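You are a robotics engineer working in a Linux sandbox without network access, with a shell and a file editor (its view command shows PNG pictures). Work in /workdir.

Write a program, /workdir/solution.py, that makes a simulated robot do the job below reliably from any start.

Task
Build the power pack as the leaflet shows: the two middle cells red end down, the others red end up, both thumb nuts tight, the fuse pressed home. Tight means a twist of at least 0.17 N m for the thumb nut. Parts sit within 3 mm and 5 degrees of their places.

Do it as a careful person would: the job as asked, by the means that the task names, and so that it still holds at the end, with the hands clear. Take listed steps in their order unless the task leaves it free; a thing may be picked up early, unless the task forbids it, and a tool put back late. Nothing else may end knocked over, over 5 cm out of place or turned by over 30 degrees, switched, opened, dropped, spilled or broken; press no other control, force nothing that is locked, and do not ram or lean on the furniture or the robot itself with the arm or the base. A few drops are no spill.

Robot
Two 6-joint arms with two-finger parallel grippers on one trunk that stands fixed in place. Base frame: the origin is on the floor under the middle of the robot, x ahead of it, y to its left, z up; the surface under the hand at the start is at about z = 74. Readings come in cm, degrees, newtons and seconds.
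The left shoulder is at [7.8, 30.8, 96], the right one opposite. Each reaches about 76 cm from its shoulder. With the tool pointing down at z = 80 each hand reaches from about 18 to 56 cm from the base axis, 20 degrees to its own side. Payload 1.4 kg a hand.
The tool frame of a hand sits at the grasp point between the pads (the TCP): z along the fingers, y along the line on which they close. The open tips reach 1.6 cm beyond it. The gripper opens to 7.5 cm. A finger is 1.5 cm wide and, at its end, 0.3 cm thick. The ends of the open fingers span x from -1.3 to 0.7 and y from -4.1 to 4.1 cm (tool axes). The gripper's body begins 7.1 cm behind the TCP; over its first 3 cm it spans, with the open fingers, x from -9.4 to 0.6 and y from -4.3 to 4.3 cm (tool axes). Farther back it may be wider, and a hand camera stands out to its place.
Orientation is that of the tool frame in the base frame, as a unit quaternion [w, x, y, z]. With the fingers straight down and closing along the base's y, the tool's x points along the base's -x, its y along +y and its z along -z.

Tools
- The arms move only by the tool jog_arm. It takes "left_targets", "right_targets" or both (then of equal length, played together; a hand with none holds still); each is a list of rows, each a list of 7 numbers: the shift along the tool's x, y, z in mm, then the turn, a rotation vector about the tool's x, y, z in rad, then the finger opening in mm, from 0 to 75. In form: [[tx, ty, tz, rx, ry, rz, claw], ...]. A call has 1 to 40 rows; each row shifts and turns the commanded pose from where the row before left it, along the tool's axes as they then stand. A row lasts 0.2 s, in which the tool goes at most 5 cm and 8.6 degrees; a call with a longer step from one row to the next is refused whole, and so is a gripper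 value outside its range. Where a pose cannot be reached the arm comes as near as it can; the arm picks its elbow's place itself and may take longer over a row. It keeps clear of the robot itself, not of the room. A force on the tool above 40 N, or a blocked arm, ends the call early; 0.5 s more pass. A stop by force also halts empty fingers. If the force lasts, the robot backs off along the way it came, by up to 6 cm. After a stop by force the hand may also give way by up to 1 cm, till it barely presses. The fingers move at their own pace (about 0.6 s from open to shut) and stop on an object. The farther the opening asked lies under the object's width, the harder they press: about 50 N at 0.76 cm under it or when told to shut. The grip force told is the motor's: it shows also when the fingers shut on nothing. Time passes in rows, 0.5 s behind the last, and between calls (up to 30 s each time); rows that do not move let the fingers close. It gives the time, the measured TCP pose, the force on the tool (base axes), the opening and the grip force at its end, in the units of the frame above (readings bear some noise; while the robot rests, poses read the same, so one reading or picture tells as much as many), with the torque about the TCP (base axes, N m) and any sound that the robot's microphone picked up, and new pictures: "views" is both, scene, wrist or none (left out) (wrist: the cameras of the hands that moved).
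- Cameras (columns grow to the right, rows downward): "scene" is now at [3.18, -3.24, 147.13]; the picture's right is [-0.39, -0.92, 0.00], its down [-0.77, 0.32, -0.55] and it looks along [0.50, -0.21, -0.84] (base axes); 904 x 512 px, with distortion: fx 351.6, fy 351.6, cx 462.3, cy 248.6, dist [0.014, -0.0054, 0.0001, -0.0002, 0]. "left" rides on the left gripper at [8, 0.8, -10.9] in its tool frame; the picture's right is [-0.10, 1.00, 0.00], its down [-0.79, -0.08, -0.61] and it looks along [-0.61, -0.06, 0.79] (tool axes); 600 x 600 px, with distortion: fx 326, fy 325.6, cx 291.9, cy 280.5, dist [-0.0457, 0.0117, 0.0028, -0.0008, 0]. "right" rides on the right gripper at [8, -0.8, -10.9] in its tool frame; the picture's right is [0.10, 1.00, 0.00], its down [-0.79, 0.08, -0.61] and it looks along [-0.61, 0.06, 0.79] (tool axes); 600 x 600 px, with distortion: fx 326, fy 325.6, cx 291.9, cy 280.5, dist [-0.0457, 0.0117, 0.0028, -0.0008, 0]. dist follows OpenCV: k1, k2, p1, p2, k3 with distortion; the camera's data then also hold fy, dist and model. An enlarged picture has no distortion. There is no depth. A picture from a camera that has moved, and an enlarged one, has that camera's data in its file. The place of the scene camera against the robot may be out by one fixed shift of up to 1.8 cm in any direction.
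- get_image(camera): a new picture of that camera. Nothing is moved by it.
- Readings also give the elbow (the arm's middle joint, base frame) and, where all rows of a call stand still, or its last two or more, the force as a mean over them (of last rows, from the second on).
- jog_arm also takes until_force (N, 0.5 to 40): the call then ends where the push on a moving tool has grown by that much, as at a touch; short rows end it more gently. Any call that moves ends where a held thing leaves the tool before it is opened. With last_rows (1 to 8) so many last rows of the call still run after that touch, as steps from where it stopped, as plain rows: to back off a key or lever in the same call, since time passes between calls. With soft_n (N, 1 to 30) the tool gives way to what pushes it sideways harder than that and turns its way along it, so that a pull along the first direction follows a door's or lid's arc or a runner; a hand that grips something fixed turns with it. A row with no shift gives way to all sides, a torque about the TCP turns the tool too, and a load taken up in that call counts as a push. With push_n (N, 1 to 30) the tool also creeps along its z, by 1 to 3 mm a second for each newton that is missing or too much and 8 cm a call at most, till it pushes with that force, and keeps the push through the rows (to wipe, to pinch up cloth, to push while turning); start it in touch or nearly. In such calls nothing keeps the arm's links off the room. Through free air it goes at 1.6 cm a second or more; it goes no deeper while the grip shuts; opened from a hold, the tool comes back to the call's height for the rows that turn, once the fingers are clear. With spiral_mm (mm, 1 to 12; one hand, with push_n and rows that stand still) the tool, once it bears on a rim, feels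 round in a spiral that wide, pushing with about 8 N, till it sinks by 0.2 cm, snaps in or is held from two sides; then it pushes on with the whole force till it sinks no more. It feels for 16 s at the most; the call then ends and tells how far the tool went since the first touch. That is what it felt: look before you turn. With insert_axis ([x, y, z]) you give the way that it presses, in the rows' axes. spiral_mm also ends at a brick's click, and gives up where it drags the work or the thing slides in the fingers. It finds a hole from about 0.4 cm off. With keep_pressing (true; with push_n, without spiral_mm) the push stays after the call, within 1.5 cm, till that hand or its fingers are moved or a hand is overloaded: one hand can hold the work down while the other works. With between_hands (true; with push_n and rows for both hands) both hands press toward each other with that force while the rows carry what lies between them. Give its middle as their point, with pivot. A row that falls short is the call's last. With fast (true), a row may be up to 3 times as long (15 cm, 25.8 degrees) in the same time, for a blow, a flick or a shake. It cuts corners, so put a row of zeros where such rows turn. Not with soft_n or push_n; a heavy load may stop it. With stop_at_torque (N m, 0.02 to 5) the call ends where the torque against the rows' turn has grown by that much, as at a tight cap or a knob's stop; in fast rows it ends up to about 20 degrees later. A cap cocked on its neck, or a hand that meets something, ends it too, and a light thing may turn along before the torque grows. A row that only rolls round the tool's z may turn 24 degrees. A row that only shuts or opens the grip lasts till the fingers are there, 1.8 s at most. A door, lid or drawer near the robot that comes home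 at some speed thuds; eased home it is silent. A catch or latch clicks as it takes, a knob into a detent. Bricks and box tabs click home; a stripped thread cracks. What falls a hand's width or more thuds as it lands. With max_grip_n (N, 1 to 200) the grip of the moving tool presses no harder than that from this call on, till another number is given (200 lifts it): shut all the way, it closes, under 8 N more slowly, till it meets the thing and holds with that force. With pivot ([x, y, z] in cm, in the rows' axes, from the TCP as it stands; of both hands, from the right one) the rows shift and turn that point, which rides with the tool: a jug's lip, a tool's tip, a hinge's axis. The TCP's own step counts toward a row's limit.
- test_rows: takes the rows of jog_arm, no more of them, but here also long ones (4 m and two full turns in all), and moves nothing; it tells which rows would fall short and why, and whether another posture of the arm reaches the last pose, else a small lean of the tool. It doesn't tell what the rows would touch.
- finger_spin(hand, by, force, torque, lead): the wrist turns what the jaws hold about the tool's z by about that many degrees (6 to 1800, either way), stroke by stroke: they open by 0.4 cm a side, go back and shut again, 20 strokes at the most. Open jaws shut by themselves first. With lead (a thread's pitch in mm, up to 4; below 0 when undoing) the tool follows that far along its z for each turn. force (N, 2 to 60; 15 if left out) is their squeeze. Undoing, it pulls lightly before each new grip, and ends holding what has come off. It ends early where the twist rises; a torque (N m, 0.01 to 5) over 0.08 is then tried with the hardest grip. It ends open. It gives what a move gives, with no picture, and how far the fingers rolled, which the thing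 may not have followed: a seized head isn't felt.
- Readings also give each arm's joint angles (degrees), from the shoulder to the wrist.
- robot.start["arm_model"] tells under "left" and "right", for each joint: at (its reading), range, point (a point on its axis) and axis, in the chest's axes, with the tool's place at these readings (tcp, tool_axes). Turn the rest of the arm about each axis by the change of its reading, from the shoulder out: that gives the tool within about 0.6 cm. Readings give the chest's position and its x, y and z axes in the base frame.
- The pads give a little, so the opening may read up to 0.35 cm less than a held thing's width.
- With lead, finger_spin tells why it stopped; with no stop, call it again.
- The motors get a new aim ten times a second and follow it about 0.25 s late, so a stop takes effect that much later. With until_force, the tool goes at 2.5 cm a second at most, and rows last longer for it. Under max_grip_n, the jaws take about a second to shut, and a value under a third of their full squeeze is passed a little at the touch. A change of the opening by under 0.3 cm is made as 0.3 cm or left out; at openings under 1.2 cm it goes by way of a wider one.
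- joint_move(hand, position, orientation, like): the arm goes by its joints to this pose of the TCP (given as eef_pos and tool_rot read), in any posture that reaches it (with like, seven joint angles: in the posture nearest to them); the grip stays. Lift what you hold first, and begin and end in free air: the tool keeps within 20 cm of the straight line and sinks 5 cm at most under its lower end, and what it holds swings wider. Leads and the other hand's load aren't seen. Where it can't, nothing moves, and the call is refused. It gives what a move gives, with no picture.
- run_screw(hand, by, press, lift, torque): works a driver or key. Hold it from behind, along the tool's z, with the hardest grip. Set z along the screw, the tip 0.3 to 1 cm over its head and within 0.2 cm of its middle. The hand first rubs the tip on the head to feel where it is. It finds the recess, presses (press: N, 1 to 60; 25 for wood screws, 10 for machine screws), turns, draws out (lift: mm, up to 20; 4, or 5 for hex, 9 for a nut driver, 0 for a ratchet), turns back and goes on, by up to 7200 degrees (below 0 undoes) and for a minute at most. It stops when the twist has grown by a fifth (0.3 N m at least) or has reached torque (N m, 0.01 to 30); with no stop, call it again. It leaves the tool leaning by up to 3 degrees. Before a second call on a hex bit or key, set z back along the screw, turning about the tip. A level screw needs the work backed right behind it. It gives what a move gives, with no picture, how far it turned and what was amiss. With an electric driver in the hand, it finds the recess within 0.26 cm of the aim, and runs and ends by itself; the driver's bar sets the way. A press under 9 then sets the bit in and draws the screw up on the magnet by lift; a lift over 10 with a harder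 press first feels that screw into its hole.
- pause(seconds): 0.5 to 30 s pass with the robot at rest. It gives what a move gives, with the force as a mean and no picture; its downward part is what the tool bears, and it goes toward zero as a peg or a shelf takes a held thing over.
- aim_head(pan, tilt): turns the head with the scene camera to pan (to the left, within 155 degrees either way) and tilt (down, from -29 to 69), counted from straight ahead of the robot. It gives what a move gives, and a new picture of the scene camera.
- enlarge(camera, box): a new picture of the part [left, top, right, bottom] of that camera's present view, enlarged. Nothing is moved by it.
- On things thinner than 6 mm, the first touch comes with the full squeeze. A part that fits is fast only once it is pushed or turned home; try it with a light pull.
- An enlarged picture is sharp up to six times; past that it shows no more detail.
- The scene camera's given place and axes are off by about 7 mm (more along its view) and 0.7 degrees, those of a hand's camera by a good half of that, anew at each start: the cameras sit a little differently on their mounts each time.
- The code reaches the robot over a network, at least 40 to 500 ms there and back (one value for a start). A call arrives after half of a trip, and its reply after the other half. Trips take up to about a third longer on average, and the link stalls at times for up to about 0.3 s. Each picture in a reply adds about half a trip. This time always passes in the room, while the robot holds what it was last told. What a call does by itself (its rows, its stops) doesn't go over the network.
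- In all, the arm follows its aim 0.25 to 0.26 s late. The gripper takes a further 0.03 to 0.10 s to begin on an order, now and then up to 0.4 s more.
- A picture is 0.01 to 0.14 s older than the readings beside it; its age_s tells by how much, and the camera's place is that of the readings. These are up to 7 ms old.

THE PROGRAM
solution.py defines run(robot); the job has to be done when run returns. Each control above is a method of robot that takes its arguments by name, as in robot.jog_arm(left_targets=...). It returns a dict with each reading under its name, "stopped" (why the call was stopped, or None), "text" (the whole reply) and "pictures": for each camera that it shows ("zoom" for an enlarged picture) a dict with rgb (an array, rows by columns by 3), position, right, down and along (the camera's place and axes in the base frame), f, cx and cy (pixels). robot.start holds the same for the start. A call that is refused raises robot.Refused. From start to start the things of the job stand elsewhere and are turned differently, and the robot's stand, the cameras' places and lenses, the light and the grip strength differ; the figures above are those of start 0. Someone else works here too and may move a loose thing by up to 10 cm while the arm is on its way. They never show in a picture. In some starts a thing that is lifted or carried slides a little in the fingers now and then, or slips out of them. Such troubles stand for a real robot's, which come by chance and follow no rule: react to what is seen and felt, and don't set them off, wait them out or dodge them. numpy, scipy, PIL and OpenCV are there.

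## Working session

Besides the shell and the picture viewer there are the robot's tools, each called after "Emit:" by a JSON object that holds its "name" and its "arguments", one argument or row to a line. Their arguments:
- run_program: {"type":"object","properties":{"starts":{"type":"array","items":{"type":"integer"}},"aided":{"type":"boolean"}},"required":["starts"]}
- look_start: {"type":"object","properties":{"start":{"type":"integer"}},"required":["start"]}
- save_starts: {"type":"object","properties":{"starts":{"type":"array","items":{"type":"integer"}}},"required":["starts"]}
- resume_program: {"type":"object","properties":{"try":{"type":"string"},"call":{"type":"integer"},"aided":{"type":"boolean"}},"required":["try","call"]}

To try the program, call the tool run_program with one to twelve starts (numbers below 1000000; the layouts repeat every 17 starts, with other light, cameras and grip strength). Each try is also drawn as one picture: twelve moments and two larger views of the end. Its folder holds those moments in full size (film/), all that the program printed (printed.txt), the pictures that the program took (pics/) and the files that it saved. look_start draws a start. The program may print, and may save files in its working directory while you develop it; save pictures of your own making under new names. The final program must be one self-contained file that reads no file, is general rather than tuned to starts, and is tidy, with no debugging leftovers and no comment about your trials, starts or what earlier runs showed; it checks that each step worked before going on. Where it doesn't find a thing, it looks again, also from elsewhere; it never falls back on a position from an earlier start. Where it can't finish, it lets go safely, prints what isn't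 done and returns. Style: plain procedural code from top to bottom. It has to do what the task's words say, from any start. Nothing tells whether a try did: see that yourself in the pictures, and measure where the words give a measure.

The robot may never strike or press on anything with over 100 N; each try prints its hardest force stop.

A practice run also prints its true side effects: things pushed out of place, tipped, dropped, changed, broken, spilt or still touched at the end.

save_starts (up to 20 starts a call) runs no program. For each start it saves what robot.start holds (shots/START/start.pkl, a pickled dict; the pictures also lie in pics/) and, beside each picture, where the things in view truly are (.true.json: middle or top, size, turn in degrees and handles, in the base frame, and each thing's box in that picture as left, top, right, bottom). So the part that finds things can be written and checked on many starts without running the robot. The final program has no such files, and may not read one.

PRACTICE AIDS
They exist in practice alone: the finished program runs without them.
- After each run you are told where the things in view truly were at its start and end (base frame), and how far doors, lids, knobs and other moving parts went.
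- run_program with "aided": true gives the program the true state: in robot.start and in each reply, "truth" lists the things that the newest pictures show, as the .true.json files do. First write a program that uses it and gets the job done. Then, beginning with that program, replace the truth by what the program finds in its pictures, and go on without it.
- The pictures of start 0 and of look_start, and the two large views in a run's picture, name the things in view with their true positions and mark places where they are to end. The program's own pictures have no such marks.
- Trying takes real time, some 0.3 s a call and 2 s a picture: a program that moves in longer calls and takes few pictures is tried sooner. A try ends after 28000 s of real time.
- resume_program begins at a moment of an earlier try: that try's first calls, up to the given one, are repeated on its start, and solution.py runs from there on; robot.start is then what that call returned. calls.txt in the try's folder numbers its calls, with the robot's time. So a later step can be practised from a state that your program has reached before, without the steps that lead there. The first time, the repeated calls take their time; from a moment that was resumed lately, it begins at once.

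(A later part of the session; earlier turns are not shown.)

```bash
cd /workdir/dev; cat src/h_plan.py
```

```text
# ----------------------------------------------------------------------------- grips

def grips(R, floor, width, leans, flips=(0,), final=False):
    """Ways to hold a part. R has z toward the hand and y along the closing; the fingertips end at the point floor.

    Each grip gives the tool's pose in the part's frame."""
    ways = []
    for flip, lean in itertools.product(flips, leans):
        hand = pointing(flip, lean)
        lowest = min((hand @ (x, 0, TIP))[2] for x in FINGER[0][1:3])
        tool_pose = pose(R, floor) @ pose(hand, (-(hand @ (0, 0, TIP - 0.3))[0], 0, -lowest))
        ways.append(dict(tool=tool_pose, up=R[:, 2], width=width, lean=lean, final=final and -15 < lean < 35,
                         cost=(abs(lean - 4) / 25) ** 2))
    return ways


LEANS = (0, 10, 20, 30, 40, -10, -20, -30)
UPRIGHT, ACROSS = np.eye(3), rz(90)
GRIPS = {
    "base": [dict(g, up=-g["tool"][:3, 2]) for x, y in POSTS
             for g in grips(UPRIGHT, (x, y, 3.3), 1.12, (10, 20, 30, 40), range(30, 390, 60))],
    "cell": grips(UPRIGHT, (0, 0, 4.7), 1.84, LEANS, final=True) + grips(rx(180), (0, 0, 1.8), 1.84, LEANS, final=True)
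            + [g for z in (1.4, 5.1) for g in grips(ry(90), (-0.8, 0, z), 1.84, (0, 20, 40, -20), (0, 180))],
    "frame": grips(UPRIGHT, (0, 0, 0), 5.94, LEANS, final=True),
    "wide cap": grips(UPRIGHT, (0, 0, 0.15), 5.9, LEANS, final=True) + grips(ACROSS, (0, 0, 0.15), 5.2, LEANS),
    "narrow cap": grips(UPRIGHT, (0, 0, 0.15), 5.9, LEANS, final=True) + grips(ACROSS, (0, 0, 0.15), 2.5, LEANS),
    "board": grips(UPRIGHT, (0, 0, 1.85), 1.17, LEANS, (0, 180), True)
             + grips(ACROSS, (0, 0, 1.8), 3.38, LEANS, (0, 180), True),
    "nut": grips(UPRIGHT, (0, 0, 0.25), 2.38, LEANS, final=True),
    "fuse": grips(rx(-90) @ ACROSS, (0, -0.45, 2.0), 2.88, LEANS, (0, 180))
            + grips(UPRIGHT, (0, 0, 2.0), 0.9, (0, 10, 20), final=True),
}
for ways in GRIPS.values():
    for number, way in enumerate(ways):
        way["name"] = number
PLAY = 1.4


def likenesses(kind, T, step=15):
    """The poses at which a part is the same as at T."""
    return [T @ pose(rz(turn)) for turn in range(0, 360, KINDS[kind]["period"] or step)]


# ----------------------------------------------------------------------------- planning

ROBOT_BODY = moved(body_of(ROBOT_PLATE), np.eye(4))


@functools.lru_cache(None)
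def kind_body(kind):
    return body_of([s for s in KINDS[kind]["shape"] if np.ptp(s["corners"][:, 2]) > 0.05])


def other_arm(bench, arm):
    return bench["arms"][arm is bench["arms"][0]]


def without(things, skip):
    return [thing for thing in things if not any(thing is other for other in skip)]


def standing(bench, but=()):
    """The known things that are in no hand, but these."""
    return without(bench["things"], list(but) + [arm["held"] for arm in bench["arms"]])


def obstacles(bench, but=()):
    return [moved(kind_body(thing["kind"]), thing["pose"]) for thing in standing(bench, but)] + [ROBOT_BODY]


def hand_at(T, opening):
    return moved(hand_body(round(min(opening, 7.5), 1)), T)


def arm_bodies(arm, T):
    """The hand at pose T and what it holds."""
    bodies = [hand_at(T, max(arm["width"], arm["claw"]))]
    return bodies + ([moved(kind_body(arm["held"]["kind"]), T @ arm["hold"])] if arm["held"] else [])


def strain(margin):
    """The cost of coming within so many degrees of a joint's limit."""
    return 4 / (min(margin, 25) + 2)


def stance(hand, kind, T, grip, around, play=PLAY, rise=3.5, near=None):
    """The best pose for a hand on a part at T with a grip, its fingers open by play; or None.

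    Gives its cost, the part's pose that fits the grip, and the tool's pose."""
    options = []
    for A in likenesses(kind, T):
        up = A[:3, :3] @ grip["up"]
        if up[2] > 0.75 and room(hand, A @ grip["tool"]) > 2:
            margin = min(room(hand, pose(p=height * up) @ A @ grip["tool"]) for height in (0, rise))
            change = 0 if near is None else np.linalg.norm(difference(near, A @ grip["tool"])[3:])
            options += [(grip["cost"] + strain(margin) + change, A, up)] if margin > 2 and change < 0.7 else []
    best, floor = None, min(TABLE, move_points(T, kind_body(kind)["points"])[:, 2].min()) - 0.15
    for cost, A, up in sorted(options, key=lambda option: option[0]):
        if best and cost >= best["cost"]:
            break
        body = hand_at(A @ grip["tool"], grip["width"] + play)
        space = gap(body, around, 1.2) if body["low"][2] > floor else 0
        if space > 0.1 and gap(moved(body, pose(p=rise * up)), around, 1.0) > 0.1:
            cost += 0.25 / space
            if not best or cost < best["cost"]:
                best = dict(cost=cost, hand=hand, grip=grip, part=A, tool=A @ grip["tool"], up=up)
    return best


@functools.lru_cache(None)
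def meetings(kind, giver, give, take):
    """The easiest poses at which a part can pass from one hand's grip to the other's. The grips are told by name."""
    give, take, taker = GRIPS[kind][give], GRIPS[kind][take], OTHER[giver]
    holding, options = hand_at(give["tool"], give["width"] + 0.8), []
    turns = [turn for turn in likenesses(kind, np.eye(4), 30)
             if all(gap(hand_at(pose(p=back * turn[:3, :3] @ take["up"]) @ turn @ take["tool"], take["width"] + PLAY),
                        [holding], 1) > 0.45 for back in (0, 1.5, 3))]
    for x, swing, dip, roll in itertools.product((29, 35), (-30, -10, 10, 30), (-10, 5, 20, 40), range(0, 360, 30)):
        A = pose(rz(swing + 90 * SIDE[taker]) @ ry(90 + dip) @ rz(roll), (x, 0, TABLE + 16))
        margin = room(giver, A)
        for turn in turns if margin > 8 else ():
            T = A @ inv(give["tool"])
            options.append((min(margin, room(taker, T @ turn @ take["tool"])), T, turn))
    return sorted((option for option in options if option[0] > 8), key=lambda option: -option[0])[:12]


def meeting(kind, giver, give, take, around):
    """Where two hands can pass a part from the grip give to the grip take, or None."""
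    for _, T, turn in meetings(kind, giver, give["name"], take["name"]):
        for lift in (-3, 0, 3, 6, 9):
            P = pose(p=lift * UP) @ T
            back = pose(p=3 * (P @ turn)[:3, :3] @ take["up"])
            poses = [(giver, P @ give["tool"])] + [(OTHER[giver], A @ P @ turn @ take["tool"]) for A in (np.eye(4), back)]
            margin = min(room(hand, A) for hand, A in poses)
            if margin > 7 and all(body["low"][2] > TABLE + 3 and gap(body, around) > 2.5
                                  for body in (hand_at(A, 5) for _, A in poses)):
                return dict(part=P, turn=turn, take=take, cost=3 * strain(margin))
    return None


def onward(job, hand, grip):
    """How a part gets to its seat from a grip of a hand: by this hand, or passed to the other. None if neither."""
    key = (hand, grip["name"])
    if key not in job["ways"]:
        way = next((s for s in job["seatings"] if s["hand"] == hand and s["grip"] is grip), None)
        takers = [s for s in job["seatings"] if s["hand"] != hand and s["grip"]["up"] @ grip["up"] < 0.5]
        for seating in takers if not way and job["kind"] in ("cell", "fuse") else ():
            if not way or 3.3 + seating["cost"] < way["cost"]:
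                place = meeting(job["kind"], hand, grip, seating["grip"], job["around"])
                if place and (not way or 3 + seating["cost"] + place["cost"] < way["cost"]):
                    way = dict(cost=3 + seating["cost"] + place["cost"], meeting=place)
        job["ways"][key] = way
    return job["ways"][key]


def make_job(bench, kind, goal, rise):
    """What is to be planned for a part that belongs at goal: all ways to hold it there, the best first."""
    around = obstacles(bench)
    seatings = [stance(hand, kind, goal, grip, around, 0.6, rise) for hand in SIDE for grip in GRIPS[kind] if grip["final"]]
    return dict(kind=kind, around=around, ways={}, seatings=sorted(filter(None, seatings), key=lambda s: s["cost"]))


def best_pick(kind, T, around, job=None):
    """The best way to pick up a part at T, with what follows for the job counted in; or None."""
    picks = filter(None, (stance(hand, kind, T, grip, around) for hand in SIDE for grip in GRIPS[kind]))
    best = None
    for pick in sorted(picks, key=lambda p: p["cost"]):
        if best and pick["cost"] >= best["total"]:
            break
        way = job and onward(job, pick["hand"], pick["grip"])
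        pick.update(total=pick["cost"] + (way["cost"] if way else 8 if job else 0), leads_on=bool(way))
        best = min(best or pick, pick, key=lambda p: p["total"])
    return best


def free_ground(bench, but=()):
    """A map of how far each place on the table is from anything else, in cm."""
    taken = 1 - bench["bare"]
    for thing in standing(bench, but):
        footprint(corners_of(shape_of(thing), thing["pose"]), taken)
    taken[:, :int((20 - MAP_CORNER[0]) * MAP_SCALE)] = 1
    return cv2.distanceTransform(1 - (taken | bench["reserved"]), cv2.DIST_L2, 5) / MAP_SCALE


def on_map(chart, points):
    index = ((np.asarray(points)[..., :2] - MAP_CORNER) * MAP_SCALE).round().astype(int).clip(0, np.subtract(MAP_SIZE, 1))
    return chart[index[..., 1], index[..., 0]]


def resting_place(bench, arm, job=None):
    """Where to put down what a hand holds: near by, with room around it, and so that the job can go on from there."""
    part, grip, here = arm["held"], arm["grip"], tool(arm)[:3, 3]
    kind, around, free = part["kind"], obstacles(bench), free_ground(bench)
    flat = max((way["pose"] @ pose(rz(turn)) for way in KINDS[kind]["ways"] for turn in (0, 180)),
               key=lambda T: (T[:3, :3] @ grip["up"])[2].round(2))
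    points = move_points(pose(flat[:3, :3]), kind_body(kind)["points"])
    points -= np.r_[(points.min(0) + points.max(0))[:2] / 2, 0]
    offset = points[0] - flat[:3, :3] @ kind_body(kind)["points"][0] + (0, 0, TABLE - points[:, 2].min())
    places = np.array(list(itertools.product(np.arange(24, 60, 1.5), np.arange(-42, 42, 1.5), [0])))
    reaches = np.array([np.hypot(places[:, 0] - 6, places[:, 1] - 30 * side) for side in (-1, 1)])
    costs = (np.hypot(*(places - here)[:, :2].T) / 40 + np.maximum(reaches.min(0) - 40, 0) / 4
             + np.maximum(reaches.max(0) - 44, 0) / (8 if job else 60) + 4 / np.clip(on_map(free, places), 0.1, 8))
    best, tried = None, []
    for k in np.argsort(costs):
        if len(tried) == 10 or (best and best["leads_on"] and len(tried) > 1):
            break
        yaws = [yaw for yaw in range(0, 360 if KINDS[kind]["period"] or flat[2, 2] ** 2 < 0.5 else 1, 20)
                if on_map(free, points[::5] @ rz(yaw).T + places[k]).min() > 1.8]
        if not yaws or any(np.linalg.norm(places[k] - p) < 5 for p in tried):
            continue
        tried.append(places[k])
        puts = [stance(arm["hand"], kind, pose(rz(yaw), places[k]) @ pose(flat[:3, :3], offset), grip, around)
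                for yaw in yaws]
        for put in sorted(filter(None, puts), key=lambda s: s["cost"])[::1 if job else 99]:
            again = best_pick(kind, put["part"], around, job)
            if again:
                put.update(total=costs[k] + put["cost"] + again["total"], leads_on=again["leads_on"] or not job)
                best = min(best or put, put, key=lambda s: s["total"])
    return best


def raised(hand, q, height):
    """Joint angles near q with the tool at no less than this height, drawn in as far as the reach asks."""
    T = forward(hand, q)
    inward = unit(np.array([6 - T[0, 3], 30 * SIDE[hand] - T[1, 3], 0]))
    for pull in range(0, 16, 2):
        A = pose(p=max(height - T[2, 3], 0) * UP + pull * inward) @ T
        if room(hand, A) > 1:
            return inverse(hand, A)
    return q + (0, -max(height - T[2, 3], 0), 0, 0, 0, 0)


def route(bench, arm, goal):
    """Joint angles along a way to the joint angles goal that keeps the hand and its load off everything."""
    hand, other = arm["hand"], other_arm(bench, arm)
    around = obstacles(bench) + arm_bodies(other, tool(other))

    def clearance(T):
        return min(min(gap(body, around), body["low"][2] - TABLE) for body in arm_bodies(arm, T))

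    ends = [(T[:3, 3], clearance(T)) for T in (tool(arm), forward(hand, goal))]
    best = (-np.inf, None)
    for height, home in [(h, ()) for h in (0, 8, 12, 16, 20, 25, 30)] + [(h, (park_pose(hand),)) for h in (0, 16, 24)]:
        corners = np.array([arm["q"], raised(hand, arm["q"], TABLE + height), *home, raised(hand, goal, TABLE + height), goal])
        for _ in range(2):
            cut = np.stack([0.8 * corners[:-1] + 0.2 * corners[1:], 0.2 * corners[:-1] + 0.8 * corners[1:]], 1)
            corners = np.r_[corners[:1], cut.reshape(-1, 6), corners[-1:]]
        path = [q for a, b in zip(corners, corners[1:]) if abs(a - b).max() > 1e-6 for q in between(a, b)] or [goal]
        spare = 0.0
        for q in path:
            T = forward(hand, q)
            needed = min(2.4, *(room_there - 0.2 + 0.25 * np.linalg.norm(T[:3, 3] - place) for place, room_there in ends))
            spare = min(spare, clearance(T) - needed)
            if spare < best[0]:
                break
        best = max(best, (spare, path), key=lambda option: option[0])
        if spare == 0:
            break
    need(best[0] > -1.6, "there is no free way for the %s hand" % hand)
    return best[1]
```

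```bash
cd /workdir/dev; cat src/i_hand.py src/j_build.py
```

```text
# ----------------------------------------------------------------------------- moving about

def move(arm, path, speed, **options):
    stopped = drive(arm, paced(arm, path, speed), **options)
    need(not stopped, "the %s hand was stopped: %s" % (arm["hand"], stopped))


def glide(arm, T, speed=8.0, **options):
    """Moves the tool along a straight line."""
    path = straight(arm["hand"], tool(arm), T)
    need(path, "a move leaves the %s arm's reach" % arm["hand"])
    move(arm, path, speed, **options)


def park(bench, arm):
    if abs(arm["q"] - park_pose(arm["hand"])).max() > 4:
        move(arm, route(bench, arm, park_pose(arm["hand"])), 24)


def travel(bench, arm, T, alone=True):
    """Takes a hand to a pose through free air, by itself unless the other hand is to stay."""
    need(room(arm["hand"], T) > -1, "a place is out of the %s arm's reach" % arm["hand"])
    if alone:
        park(bench, other_arm(bench, arm))
    move(arm, route(bench, arm, inverse(arm["hand"], T)), 24)


def lifted(T, height, up=UP):
    return pose(p=height * up) @ T


# ----------------------------------------------------------------------------- close looks

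def company(bench, but=()):
    """All known things but these, with the poses of the held ones brought up to date."""
    for arm in bench["arms"]:
        if arm["held"]:
            arm["held"]["pose"] = tool(arm) @ arm["hold"]
    return without(bench["things"], but)


def forget(bench, thing):
    bench["things"] = without(bench["things"], [thing])


def close_look(bench, arm, things, margin):
    """A picture of these things from a hand, in which the other hand is known to be in the way."""
    company(bench)
    picture = look(arm, np.concatenate([corners_of(shape_of(thing), thing["pose"]) for thing in things]), margin)
    other = other_arm(bench, arm)
    if np.linalg.norm(tool(other)[:3, 3] - tool(arm)[:3, 3]) < 25:
        picture["own"] += placed(hand_outline(round(other["width"], 1)), inv(picture["frame"]) @ tool(other))
    return picture


def locate(bench, picture, thing, reach):
    """Finds a thing on the table again, within reach of where it was. Tells whether it is there."""
    kind = thing["kind"]
    turns = (0, -7, 7) if KINDS[kind]["period"] or thing["pose"][2, 2] ** 2 < 0.5 else (0,)
    T, score = track(picture, shape_of(thing), thing["pose"], turns, reach, company(bench, [thing]),
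                     np.maximum(leeway(kind), (1, 1, 0.3, 1.2, 1.2, 1)), slack=0.2)
    if score > 0.55:
        thing["pose"] = T
    return score > 0.55


def see_hold(bench, arm, picture, margin=0.05):
    """Measures how a part lies between the fingers. A new pose must fit better than the last by margin.

    Tells whether the part is seen."""
    part, hand = arm["held"], tool(arm)
    shape, T, rest = shape_of(part), hand @ arm["hold"], company(bench, [part])
    others = in_sight(picture, T, 8, rest)
    best = (T, fit(picture, shape, T, hand, (1e-3,) * 6, others, (0.1,))[1] + margin)
    if best[1] < 1:
        best = max(best, fit(picture, shape, T, hand, (0.2, 0.15, 0.2, 1, 2.5, 1), others, (0.4, 0.2)), key=lambda f: f[1])
    if best[1] < 0.75:
        slid, score = track(picture, shape, T, (0, -8, 8, -16, 16), 1.5, rest, (0.5, 0.5, 0.15, 1, 1, 6),
                            hand[:3, :3] @ rx(90), 0.15)
        best = max(best, (slid, score - 0.08), key=lambda f: f[1])
    if best[1] > 0.4:
        arm["hold"] = inv(hand) @ best[0]
    return best[1] > 0.4


def check_hold(bench, arm, picture=None, margin=0.05):
    picture = picture or close_look(bench, arm, [arm["held"]], 1.5)
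    need(see_hold(bench, arm, picture, margin), "the %s is not seen between the fingers" % arm["held"]["kind"])


def mounted(bench):
    """The parts that sit on the base."""
    return [thing for thing in bench["things"] if "seat" in thing]


def set_base(bench, T):
    bench["base"]["pose"] = T
    for thing in mounted(bench):
        thing["pose"] = T @ thing["seat"]


def pack(bench):
    return [bench["base"]] + mounted(bench)


def pack_shape(bench):
    return BASE + [s for thing in mounted(bench) for s in placed(shape_of(thing), thing["seat"])]


def see_pack(bench, picture, reach=0.0):
    """Measures the pose of the base with all that sits on it: afresh within reach, or else with care from the last."""
    T, shape, rest = bench["base"]["pose"], pack_shape(bench), company(bench, pack(bench))
    found, score = fit(picture, shape, T, T @ pose(p=5 * UP), (0.2, 0.2, 0.15, 0.5, 0.5, 0.8) if not reach
                       else (0.6, 0.6, 0.4, 1.5, 1.5, 3), in_sight(picture, T, 11, rest), (max(reach / 4, 0.3), 0.2))
    if score < 0.7 and reach:
        found, score = max((found, score), track(picture, shape, T, (0, -6, 6), reach, rest, (1, 1, 0.4, 1.5, 1.5, 5)),
                           key=lambda f: f[1])
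    need(score >= 0.5 or not reach, "the base is not where it was")
    if score >= 0.5:
        set_base(bench, found)


# ----------------------------------------------------------------------------- picking up and putting down

def grasp(arm, part, grip, T, up, rise):
    """Comes onto a part along up, to tool pose T, and shuts the fingers on it."""
    for height in (rise, 2.0):
        above = lifted(T, height, up)
        if np.linalg.norm(np.cross(tool(arm)[:3, 3] - above[:3, 3], up)) > 0.25 or height < rise:
            glide(arm, above)
        glide(arm, T, 6, free=False)
        miss = difference(tool(arm), T)
        if (abs(miss[:3]) < (0.25, 0.35, 0.25)).all():
            break
    need(abs(miss[:3]).max() < 0.5, "the fingers do not get round the %s" % part["kind"])
    set_fingers(arm, 0)
    if not -0.45 < arm["width"] - grip["width"] < 0.25:
        set_fingers(arm, grip["width"] + PLAY)
        glide(arm, lifted(tool(arm), rise, up))
        raise Trouble("the fingers did not shut on the %s" % part["kind"])
    offset = difference(tool(arm), T) * (1, 0, 1, 0, 1, 0)
    arm.update(held=part, grip=grip, hold=nudge(np.eye(4), offset) @ inv(grip["tool"]))


def release(arm, up, rise, play=PLAY):
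    """Opens the fingers and draws them off along up."""
    arm["held"] = None
    set_fingers(arm, arm["grip"]["width"] + play)
    glide(arm, lifted(tool(arm), rise, up), 7)


def pick_up(bench, part, plan):
    """Picks up a part from the table as planned, after a close look at it and at what is next to it."""
    arm, grip, kind = bench["arms"][plan["hand"] == "left"], plan["grip"], part["kind"]
    arm["claw"] = min(grip["width"] + PLAY, 7.5)
    travel(bench, arm, lifted(plan["tool"], 3.5, plan["up"]))
    near = [thing for thing in standing(bench, [part] + pack(bench)) if thing["kind"] != "leaflet"
            and gap(hand_at(plan["tool"], arm["claw"]), [moved(kind_body(thing["kind"]), thing["pose"])]) < 1.5]
    picture = close_look(bench, arm, [part], 3.5)
    if not locate(bench, picture, part, 2.0):
        forget(bench, part)
        raise Trouble("the %s is not where it was" % kind)
    for thing in near:
        locate(bench, picture, thing, 1.2)
    fresh = stance(arm["hand"], kind, part["pose"], grip, obstacles(bench, [part]), near=plan["tool"])
    need(fresh, "there is no room for the fingers round the %s" % kind)
    grasp(arm, part, grip, fresh["tool"], fresh["up"], 3.5)
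    glide(arm, lifted(tool(arm), 4.5 if part["pose"][2, 3] > TABLE + 4 else 3.0), 7)
    check_hold(bench, arm, margin=-0.05)
    return arm


def put_down(bench, arm, job=None):
    """Sets what a hand holds on a free spot of the table."""
    part, put = arm["held"], resting_place(bench, arm, job)
    need(put, "there is no place to put the %s down" % part["kind"])
    travel(bench, arm, lifted(put["part"], 2.0) @ inv(arm["hold"]))
    see_hold(bench, arm, close_look(bench, arm, [part], 1.5))
    glide(arm, lifted(put["part"], -0.25) @ inv(arm["hold"]), 4, free=False)
    part["pose"] = pose(put["part"][:3, :3], (tool(arm) @ arm["hold"])[:3, 3])
    release(arm, UP, 3.5)


def hand_over(bench, giver, place):
    """Passes a part to the other hand, which takes it from another side."""
    taker, part, take = other_arm(bench, giver), giver["held"], place["take"]
    travel(bench, giver, place["part"] @ inv(giver["hold"]))
    check_hold(bench, giver)
    taker["claw"] = take["width"] + PLAY
    T = tool(giver) @ giver["hold"] @ place["turn"]
    travel(bench, taker, T @ lifted(take["tool"], 3.5, take["up"]), alone=False)
    picture = close_look(bench, taker, [part], 2.5)
    T, score = track(picture, shape_of(part), T, (0,), 1.5, [], (0.6, 0.6, 0.3, 0.5, 0.5, 0.5), picture["frame"][:3, :3], 0.15)
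    need(score > 0.5, "the %s hand does not see the %s that it is to take" % (taker["hand"], part["kind"]))
    grasp(taker, part, take, T @ take["tool"], T[:3, :3] @ take["up"], 3.5)
    release(giver, (tool(giver) @ giver["hold"])[:3, :3] @ giver["grip"]["up"], 4.0)
    park(bench, giver)
    return taker


# ----------------------------------------------------------------------------- the leaflet's steps
# For each part: its seat on the base, how far above that it first touches, how high it is brought in,
# and for a close fit, how far from its middle that fit lies. A nut's seat is where its thread begins to bite.

def make_step(name, kind, at, entry, rise, span=None, R=None):
    return dict(name=name, kind=kind, seat=pose(R, at), entry=entry, rise=rise, span=span)


STEPS = [make_step("middle cell %d" % (k + 1), "cell", (*at, 7.75), 1.35, 7.5, R=rx(180)) for k, at in enumerate(SOCKETS[:2])]
STEPS += [make_step("outer cell %d" % (k + 1), "cell", (*at, 1.25), 1.35, 7.5) for k, at in enumerate(SOCKETS[2:])]
STEPS += [make_step("spacer frame", "frame", (0, 0, 6.22), 3.65, 5.2, POST),
          make_step("wide cap", "wide cap", (-COLUMN / 2, 0, 7.1), 0.65, 3.8, 3),
          make_step("narrow cap", "narrow cap", (COLUMN, 0, 7.1), 0.65, 3.8, 3),
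          make_step("board", "board", (0, 0, 7.05), 2.85, 4.4, POST)]
STEPS += [make_step("thumb nut %d" % (k + 1), "nut", (*at, 9.25), 0.62, 2.9, 0.1) for k, at in enumerate(POSTS)]
STEPS += [make_step("fuse", "fuse", (0, 0, 8.85), 1.07, 3.4, 1.3)]
SHIFTS = [(0, 0)] * 2 + [r * rz(turn)[:2, 0] for r in (0.08, 0.15) for turn in (0, 180, 90, 270, 45, 225)]


def loose(bench, kind):
    return [thing for thing in standing(bench) if thing["kind"] == kind and "seat" not in thing]


def holder(bench):
    """The arm that holds something, or None."""
    return next((arm for arm in bench["arms"] if arm["held"]), None)


def fetch(bench, step):
    """Gets a part for a step into a grip from which it can be seated. Gives the arm and its seating."""
    kind, arm = step["kind"], holder(bench)
    if arm and arm["held"]["kind"] != kind:
        arm = put_down(bench, arm)
    if not arm and not loose(bench, kind):
        hunt(bench, [kind])
    job = make_job(bench, kind, bench["base"]["pose"] @ step["seat"], step["rise"])
    need(job["seatings"], "no hand can reach the place of the %s" % step["name"])
    for _ in range(8):
        way = arm and onward(job, arm["hand"], arm["grip"])
        if way and "meeting" in way:
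            arm = hand_over(bench, arm, way["meeting"])
        elif way:
            return arm, way
        elif arm:
            arm = put_down(bench, arm, job)
        else:
            picks = [(best_pick(kind, part["pose"], obstacles(bench, [part]), job), part) for part in loose(bench, kind)]
            picks = [(plan, part) for plan, part in picks if plan]
            need(picks, "no %s can be picked up" % kind)
            plan, part = min(picks, key=lambda pick: pick[0]["total"])
            arm = pick_up(bench, part, plan)
    raise Trouble("the %s does not get into a grip that fits its place" % kind)


def height_over(bench, arm, seat):
    return (inv(bench["base"]["pose"]) @ tool(arm) @ arm["hold"])[2, 3] - seat[2, 3]


def over(bench, arm, seat, height, shift=(0, 0)):
    """The tool's pose that has the held part at this height over its seat."""
    return bench["base"]["pose"] @ pose(p=(*shift, height)) @ seat @ inv(arm["hold"])


def sight(bench, arm, reach=0.0):
    """Measures the held part and the pack in one picture."""
    picture = close_look(bench, arm, [arm["held"], bench["base"]], 0.5 + reach)
    check_hold(bench, arm, picture)
    see_pack(bench, picture, reach)


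def bring(bench, arm, step, seating):
    """Brings the held part over its seat, looking past it at the pack on the way. Gives the seat that suits the grip."""
    seat = min(likenesses(step["kind"], step["seat"], 5),
               key=lambda A: np.linalg.norm(difference(bench["base"]["pose"] @ A, seating["part"])[3:]))
    aside = 8 if step["kind"] in ("frame", "wide cap", "board") else 0
    views = [over(bench, arm, seat, step["rise"]) @ pose(p=(0, y, 0)) for y in (-aside, aside)]
    travel(bench, arm, max(views, key=lambda T: room(arm["hand"], T) - 0.01 * T[0, 3]))
    sight(bench, arm, 2.0)
    need(gap(hand_at(over(bench, arm, seat, 0), arm["width"] + 0.4), obstacles(bench)) > -0.1,
         "the %s has slid too far in the fingers" % step["kind"])
    glide(arm, over(bench, arm, seat, step["rise"]))
    return seat


def enter(bench, arm, step, seat, shift):
    """Lines the held part up just over where it first touches, and lowers it a little. Tells whether it went in."""
    entry = step["entry"]
    if step["span"]:
        hover(arm, over(bench, arm, seat, entry, shift), 0.6)
        for tries in range(7):
            sight(bench, arm)
            goal = over(bench, arm, seat, entry, shift) @ arm["hold"]
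            if not trim(arm, goal, step["span"], 0.055 + 0.008 * tries):
                break
        dip(arm, goal, 0.8)
    else:
        glide(arm, over(bench, arm, seat, entry + 0.5, shift))
        sight(bench, arm)
        glide(arm, over(bench, arm, seat, entry - 0.7, shift), 3, free=False)
    return height_over(bench, arm, seat) < entry - 0.27


def sink(bench, arm, seat):
    """Lowers a part that has gone in, stage by stage. Tells whether it got down to its seat."""
    start = height_over(bench, arm, seat)
    for height in np.linspace(start, -0.25, max(int(start / 1.1), 0) + 2)[1:]:
        glide(arm, over(bench, arm, seat, height), 3, free=False)
        if height_over(bench, arm, seat) > height + 0.55:
            return False
    return True


def push_home(bench, arm, seat):
    """Pushes the fuse in, ever harder once its blades have found the slot. Tells whether they have."""
    goal = inverse(arm["hand"], lifted(tool(arm), -height_over(bench, arm, seat)))
    for force in (2, 10, 18, 27):
        drive(arm, between(arm["q"], goal, 4), free=False, press=force)
        if height_over(bench, arm, seat) > 0.85:
            break
    drive(arm, [arm["q"]], free=False)
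    return height_over(bench, arm, seat) < 0.85


def tamp(bench, arm, part, T, force):
    """Presses with the shut fingertips on the middle of a part that sits too high, at T."""
    corners = corners_of(shape_of(part), T)
    tips = pose(tool(arm)[:3, :3], np.r_[T[:2, 3], corners[:, 2].max()]) @ pose(p=(-0.1, 0, -TIP))
    set_fingers(arm, 0)
    glide(arm, lifted(tips, 1.2))
    for share in (0, 0.35, 0.7, 1):
        drive(arm, between(arm["q"], inverse(arm["hand"], lifted(tips, -0.4)), 4), free=False, press=share * force)
    drive(arm, [arm["q"]], free=False)
    glide(arm, lifted(tips, 3.0))
    set_fingers(arm, arm["grip"]["width"] + PLAY)


def seat_error(bench, arm, part):
    """How far a part on the pack lies from its seat: along the base's axes in cm, and its tilt in degrees."""
    picture = close_look(bench, arm, [bench["base"], part], 1.0)
    see_pack(bench, picture, 1.0)
    T, score = track(picture, shape_of(part), part["pose"], (0,), 0.8, company(bench, [part]), (0.5, 0.5, 0.5, 3, 3, 5), slack=0.15)
    if score < 0.4:
        forget(bench, part)
        raise Trouble("the %s is not seen in its place" % part["kind"])
    tilt = np.degrees(np.linalg.norm(np.cross(T[:3, 2], part["pose"][:3, 2])))
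    return (inv(bench["base"]["pose"]) @ T)[:3, 3] - part["seat"][:3, 3], tilt, T


def seat_part(bench, step):
    """Fetches a step's part, puts it in its place, lets go and looks whether it sits there."""
    arm, seating = fetch(bench, step)
    part, seat = arm["held"], bring(bench, arm, step, seating)
    for shift in SHIFTS:
        entered = enter(bench, arm, step, seat, shift)
        if push_home(bench, arm, seat) if step["kind"] == "fuse" else entered and sink(bench, arm, seat):
            break
        glide(arm, lifted(tool(arm), max(step["entry"] + 0.6 - height_over(bench, arm, seat), 0.8)), 4)
    else:
        raise Trouble("the %s does not go into its place" % step["name"])
    part["seat"] = seat
    set_base(bench, bench["base"]["pose"])
    release(arm, UP, 4.0, 1.0)
    shift, tilt, T = seat_error(bench, arm, part)
    if shift[2] > 0.3 and np.hypot(*shift[:2]) < 0.35 and step["kind"] != "nut":
        tamp(bench, arm, part, T, 27 if step["kind"] == "fuse" else 5)
        shift, tilt, T = seat_error(bench, arm, part)
    if np.hypot(*shift[:2]) > 0.35 or shift[2] > 0.4 or tilt > 6:
        del part["seat"]
        part["pose"] = T
        raise Trouble("the %s does not sit right" % step["name"])
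```

```bash
cd /workdir/dev; cat src/l_base.py src/m_run.py; cat exp/full.py
```

```text
# ----------------------------------------------------------------------------- drawing the base near

def awkwardness(T):
    """How hard it is for the hands to work on a base at T; nil where all of it lies well within reach."""
    x, y, _ = move_points(T, [(*at, 0) for at in POSTS + SOCKETS]).T
    return max(np.hypot(x - 6, 30 - abs(y)).max() - 42, 0) ** 2 / 4 + max(29 - x.min(), 0) ** 2 / 3


def slide_path(A, B):
    d = difference(A, B)
    n = int(max(np.linalg.norm(d[:3]) / 1.5, np.degrees(abs(d[5])) / 8)) + 1
    return [nudge(A, d * k / n) for k in range(n + 1)]


def plan_slide(bench):
    """The base's poses on the way to the best place for the work, and the parts that lie in that way."""
    start, things = bench["base"]["pose"], standing(bench, pack(bench))
    rim = np.argwhere(cv2.morphologyEx(bench["bare"], cv2.MORPH_GRADIENT, np.ones((2, 2))))[::3, ::-1] / MAP_SCALE + MAP_CORNER
    clouds = [move_points(thing["pose"], kind_body(thing["kind"])["points"])[::3, :2] for thing in things] + [rim]
    points, firsts = np.concatenate(clouds), np.cumsum([0] + [len(cloud) for cloud in clouds[:-1]])
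    tolls = np.array([{"board": 2.5, "frame": 1.5}.get(t["kind"], 1) if t["kind"] in GRIPS else 99 for t in things] + [99])

    def gaps(T):
        return np.minimum.reduceat((abs((points - T[:2, 3]) @ T[:2, :2]) - BASE[0]["corners"].max(0)[:2]).max(1), firsts)

    options, at_start = [], gaps(start)
    for x, y, turn in itertools.product(np.arange(29, 46, 1.5), np.arange(-24, 25, 1.5), (0, -12, 12, -25, 25, -45, 45, -70, 70)):
        T = pose(rz(turn) @ start[:3, :3], (x, y, start[2, 3]))
        options.append((awkwardness(T) + 1.2 + np.linalg.norm(T[:3, 3] - start[:3, 3]) / 20 + (turn / 40) ** 2, T))
    best = (awkwardness(start), [], [])
    for cost, T in sorted(options, key=lambda option: option[0]):
        if cost >= best[0]:
            break
        path = slide_path(start, T)
        hit = np.any([gaps(P) < np.minimum(1.4, at_start - 0.3 + 0.12 * k) for k, P in enumerate(path)], axis=0)
        hit |= gaps(T) < np.where(tolls < 99, 2.0, 0)
        if cost + tolls[hit].sum() < best[0]:
            best = (cost + tolls[hit].sum(), path, [thing for thing, bad in zip(things, hit) if bad])
    return best[1:]


def slide_base(bench, path):
    """Takes the base by a post and slides it over the table, as far along a path as one grip will go."""
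    base, around, options = bench["base"], obstacles(bench, pack(bench)), []
    for hand, grip in itertools.product(SIDE, GRIPS["base"]):
        plan = stance(hand, "base", base["pose"], grip, obstacles(bench), 2.0, 8)
        poses = [T @ grip["tool"] for T in path] if plan else []
        poses = list(itertools.takewhile(lambda T: room(hand, T) > 3 and gap(hand_at(T, 3), around) > 0.8, poses))
        while poses and room(hand, lifted(poses[-1], 8, -poses[-1][:3, 2])) < 1:
            poses.pop()
        if len(poses) > 1:
            options.append((plan["cost"] + strain(min(room(hand, T) for T in poses)) + 3 * (len(path) - len(poses)), plan, len(poses)))
    need(options, "no hand can draw the base nearer")
    _, plan, count = min(options, key=lambda option: option[0])
    arm, grip = bench["arms"][plan["hand"] == "left"], plan["grip"]
    arm["claw"] = grip["width"] + 2.0
    travel(bench, arm, lifted(plan["tool"], 8, plan["up"]))
    see_pack(bench, close_look(bench, arm, [base], 2.0), 2.0)
    grasp(arm, base, grip, base["pose"] @ grip["tool"], plan["up"], 8)
    end = pose(path[count - 1][:3, :3] @ path[0][:3, :3].T @ base["pose"][:3, :3], np.r_[path[count - 1][:2, 3], base["pose"][2, 3]])
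    joints = [inverse(arm["hand"], T @ inv(arm["hold"])) for T in slide_path(base["pose"], end)[1:]]
    stopped = drive(arm, paced(arm, [q for q in joints if q is not None], 4), free=False)
    set_base(bench, level(tool(arm) @ arm["hold"]))
    release(arm, -tool(arm)[:3, 2], 8, 2.0)
    see_pack(bench, close_look(bench, arm, [base], 3.0), 3.0)
    need(not stopped, "the base does not slide")


def shut_in(bench, T):
    """The loose parts that the finished pack at T would keep the hands from."""
    built = [moved(kind_body(step["kind"]), T @ step["seat"]) for step in STEPS[:-1]] + [moved(kind_body("base"), T)]
    near = [thing for thing in standing(bench, pack(bench)) if thing["kind"] in GRIPS
            and np.linalg.norm(thing["pose"][:2, 3] - T[:2, 3]) < 20]
    picks = [best_pick(thing["kind"], thing["pose"], obstacles(bench, [thing] + pack(bench)) + built) for thing in near]
    return [thing for thing, pick in zip(near, picks) if not pick]


def set_aside(bench, parts, T):
    """Moves one of these parts to where it is not in the way, and at hand for a base at T."""
    picks = [(best_pick(part["kind"], part["pose"], obstacles(bench, [part])), part) for part in parts]
    picks = [(plan, part) for plan, part in picks if plan]
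    need(picks or holder(bench), "what lies in the way cannot be picked up")
    arm = holder(bench) or pick_up(bench, *min(picks, key=lambda pick: pick[0]["total"])[::-1])
    step = [step for step in STEPS if step["kind"] == arm["held"]["kind"]][-1]
    put_down(bench, arm, make_job(bench, step["kind"], T @ step["seat"], step["rise"]))


def ready_base(bench):
    """Brings the base to where the hands can work on it, after clearing the way."""
    if not holder(bench):
        hunt(bench, [kind for kind in COUNTS if kind in GRIPS])
    for _ in range(14):
        path, parts = plan_slide(bench)
        end = (path or [bench["base"]["pose"]])[-1]
        parts = parts or shut_in(bench, end)
        bench["reserved"] *= 0
        for T, margin in [(T, 1) for T in path] + [(end, 4)]:
            footprint(move_points(T, prism(outline_box(8.15 + margin, 4.43 + margin), 0, 1, "none", step=9)["corners"]), bench["reserved"])
        if parts or holder(bench):
            set_aside(bench, parts, end)
        elif path:
            slide_base(bench, path)
        else:
            return
    raise Trouble("the base does not get within reach")


# ----------------------------------------------------------------------------- keeping track of the bench

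def open_bench(robot, arms):
    """Parks the arms, calibrates them and the head's camera by the base, and finds all things."""
    for arm in arms:
        move(arm, between(arm["q"], park_pose(arm["hand"])), 20)
    picture = prepare(overview(robot))
    seen = spot(picture, "base", [], table_top(picture), spread=(2, 2, 2, 0.7, 0.7, 8), least=0.6)
    need(seen, "the base is not in sight")
    base = dict(kind="base", pose=calibrate(arms, level(seen[0])))
    bench = dict(robot=robot, arms=arms, base=base, things=[base], head_error=base["pose"] @ inv(seen[0]),
                 reserved=np.zeros(MAP_SIZE[::-1], np.uint8))
    chart_bench(bench, dict(picture, frame=bench["head_error"] @ picture["frame"]))
    return bench


def missing(bench, kinds):
    return [kind for kind in kinds if sum(thing["kind"] == kind for thing in bench["things"]) < COUNTS[kind]]


def hunt(bench, kinds):
    """Looks over the table from both sides with the hands' cameras, until the parts of these kinds are found."""
    for x, y in ((28, -3), (28, 3), (50, -8), (50, 8), (34, -30), (34, 28), (55, -35), (55, 25)):
        arm = bench["arms"][y > 0]
        for q in sighting_poses(arm["hand"], np.array([x, y, TABLE]), 2):
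            if not missing(bench, kinds):
                return
            if gap(hand_at(forward(arm["hand"], q), 7.5), obstacles(bench)) > 2.5:
                arm["claw"] = 7.5
                travel(bench, arm, forward(arm["hand"], q))
                find_missing(bench, hand_picture(arm, 0, 0, np.inf), kinds)


def survey(bench):
    """Looks from the head whether all is where it was, and for what is not."""
    picture = prepare(overview(bench["robot"]))
    picture["frame"] = bench["head_error"] @ picture["frame"]
    shape, rest, T = pack_shape(bench), company(bench, pack(bench)), bench["base"]["pose"]
    found, score = track(picture, shape, T, (0,), 1.0, rest, (1, 1, 0.3, 0.5, 0.5, 3))
    if score < 0.6:
        found, score = max((found, score), track(picture, shape, T, range(-45, 46, 9), 11, [], (1, 1, 0.3, 0.5, 0.5, 5), slack=0.4),
                           key=lambda f: f[1])
    if score > 0.45 and np.linalg.norm(found - T) > 0.6:
        set_base(bench, level(found))
    for thing in standing(bench, pack(bench)):
        if thing["kind"] in COUNTS:
            hidden = len(contour(shape_of(thing), inv(picture["frame"]) @ thing["pose"],
                                 in_sight(picture, thing["pose"], 8, company(bench, [thing])))[0]) < 30
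            seen = dict(thing)
            if not locate(dict(bench, things=company(bench, [thing])), picture, seen, 1.0) and not hidden:
                forget(bench, thing)
            elif np.linalg.norm((middle_of(seen) - middle_of(thing))[:2]) > 0.8:
                thing.update(seen)
    find_missing(bench, picture, COUNTS)


def clear_hands(bench):
    """Notes what has slipped out of the fingers, lifts the hands off the work and parks them."""
    for arm in bench["arms"]:
        set_fingers(arm, arm["claw"])
        if arm["held"] and arm["width"] < max(arm["grip"]["width"] - 0.7, 0.35):
            forget(bench, arm["held"])
            arm["held"] = None
        if not arm["held"] and arm["claw"] == 0:
            set_fingers(arm, arm["width"] + 1.0)
        if tool(arm)[2, 3] < TABLE + 16:
            T = forward(arm["hand"], raised(arm["hand"], arm["q"], tool(arm)[2, 3] + 6))
            drive(arm, paced(arm, straight(arm["hand"], tool(arm), T) or [inverse(arm["hand"], T)], 6))
    for arm in bench["arms"]:
        park(bench, arm)


def persist(bench, action, *details):
    """Does a piece of the work. After trouble, it takes stock and tries again, with a fresh grip if need be.

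    Tells whether it is done."""
    for attempt in range(7):
        try:
            if attempt:
                clear_hands(bench)
                survey(bench)
            if attempt > 1 and holder(bench):
                put_down(bench, holder(bench))
            action(bench, *details)
            return True
        except (Trouble, bench["robot"].Refused) as trouble:
            print("Trouble:", trouble)
    return False


def let_go(bench):
    """Puts down what is still held, and takes the hands away from the work."""
    for _ in range(3):
        try:
            clear_hands(bench)
            if not holder(bench):
                return
            put_down(bench, holder(bench))
        except (Trouble, bench["robot"].Refused) as trouble:
            print("Trouble:", trouble)


# ----------------------------------------------------------------------------- the job

def run(robot):
    arms, bench = [make_arm(robot, hand) for hand in ("right", "left")], None
    work = [("set up the base", ready_base, ())]
    for step in STEPS:
        work.append(("fit the " + step["name"], seat_part, (step,)))
        work += [("tighten the " + step["name"], tighten, (step,))] * (step["kind"] == "nut")
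    for _ in range(3):
        try:
            bench = bench or open_bench(robot, arms)
        except Trouble as trouble:
            print("Trouble:", trouble)
    while bench and work and persist(bench, work[0][1], *work[0][2]):
        work.pop(0)
    if bench:
        let_go(bench)
    print("Not done: " + ", ".join(name for name, _, _ in work) if work else "The pack is built.")
FROM='/workdir/runs/034_start6/s12.pkl'
_persist=persist; _open=open_bench; _run=run; _solve=solve_offsets; _find=find_missing
def solve_offsets(arms,sightings,base):
    r=_solve(arms,sightings,base); log('  calib',len(sightings),'rms %.2f'%r[1],r[0][:3,3]); return r
def find_missing(bench,picture,kinds):
    n=len(bench['things']); _find(bench,picture,kinds)
    log('  found',[(t['kind'],middle_of(t).round(1).tolist()) for t in bench['things'][n:]],'missing',missing(bench,COUNTS))
    shot(picture,[(shape_of(t),t['pose'],[]) for t in bench['things'] if np.linalg.norm(t['pose'][:3,3]-picture['frame'][:3,3])>15 and (inv(picture['frame'])@t['pose'])[2,3]>10],'find')
def open_bench(robot,arms):
    if FROM:
        b=load(robot,FROM); DBG['skip']=b.get('done',0); DBG['bench']=b
        for a in b['arms']: a['lens']=dict(a['lens'],rgb=np.zeros((600,600,0)))
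        if b.get('trouble'): DBG['retry']=True
        return b
    b=DBG['bench']=_open(robot,arms); b['done']=0; save(b,'s0'); return b
def persist(bench,action,*d):
    if DBG.get('skip'): DBG['skip']-=1; return True
    if DBG.pop('retry',0): bench['trouble']=False; clear_hands(bench); survey(bench)
    log('==',action.__name__,d and d[0]['name']); ok=_persist(bench,action,*d)
    if ok: bench['done']+=1; save(bench,'s%d'%bench['done'])
    return ok
def dump(bench):
    bench['trouble']=True; save(bench,'t%d'%DBG['calls']); bench['trouble']=False; pickle.dump(DBG.get('tracks'),open('tracks%d.pkl'%DBG['calls'],'wb'))
def run(robot):
    try: _run(Spy(robot))
    except Exception:
        import traceback; log(traceback.format_exc()); _print(traceback.format_exc()[-500:])
        if DBG.get('bench'): dump(DBG['bench'])
_make_arm=make_arm
def make_arm(robot,hand): return None if FROM else _make_arm(robot,hand)
```

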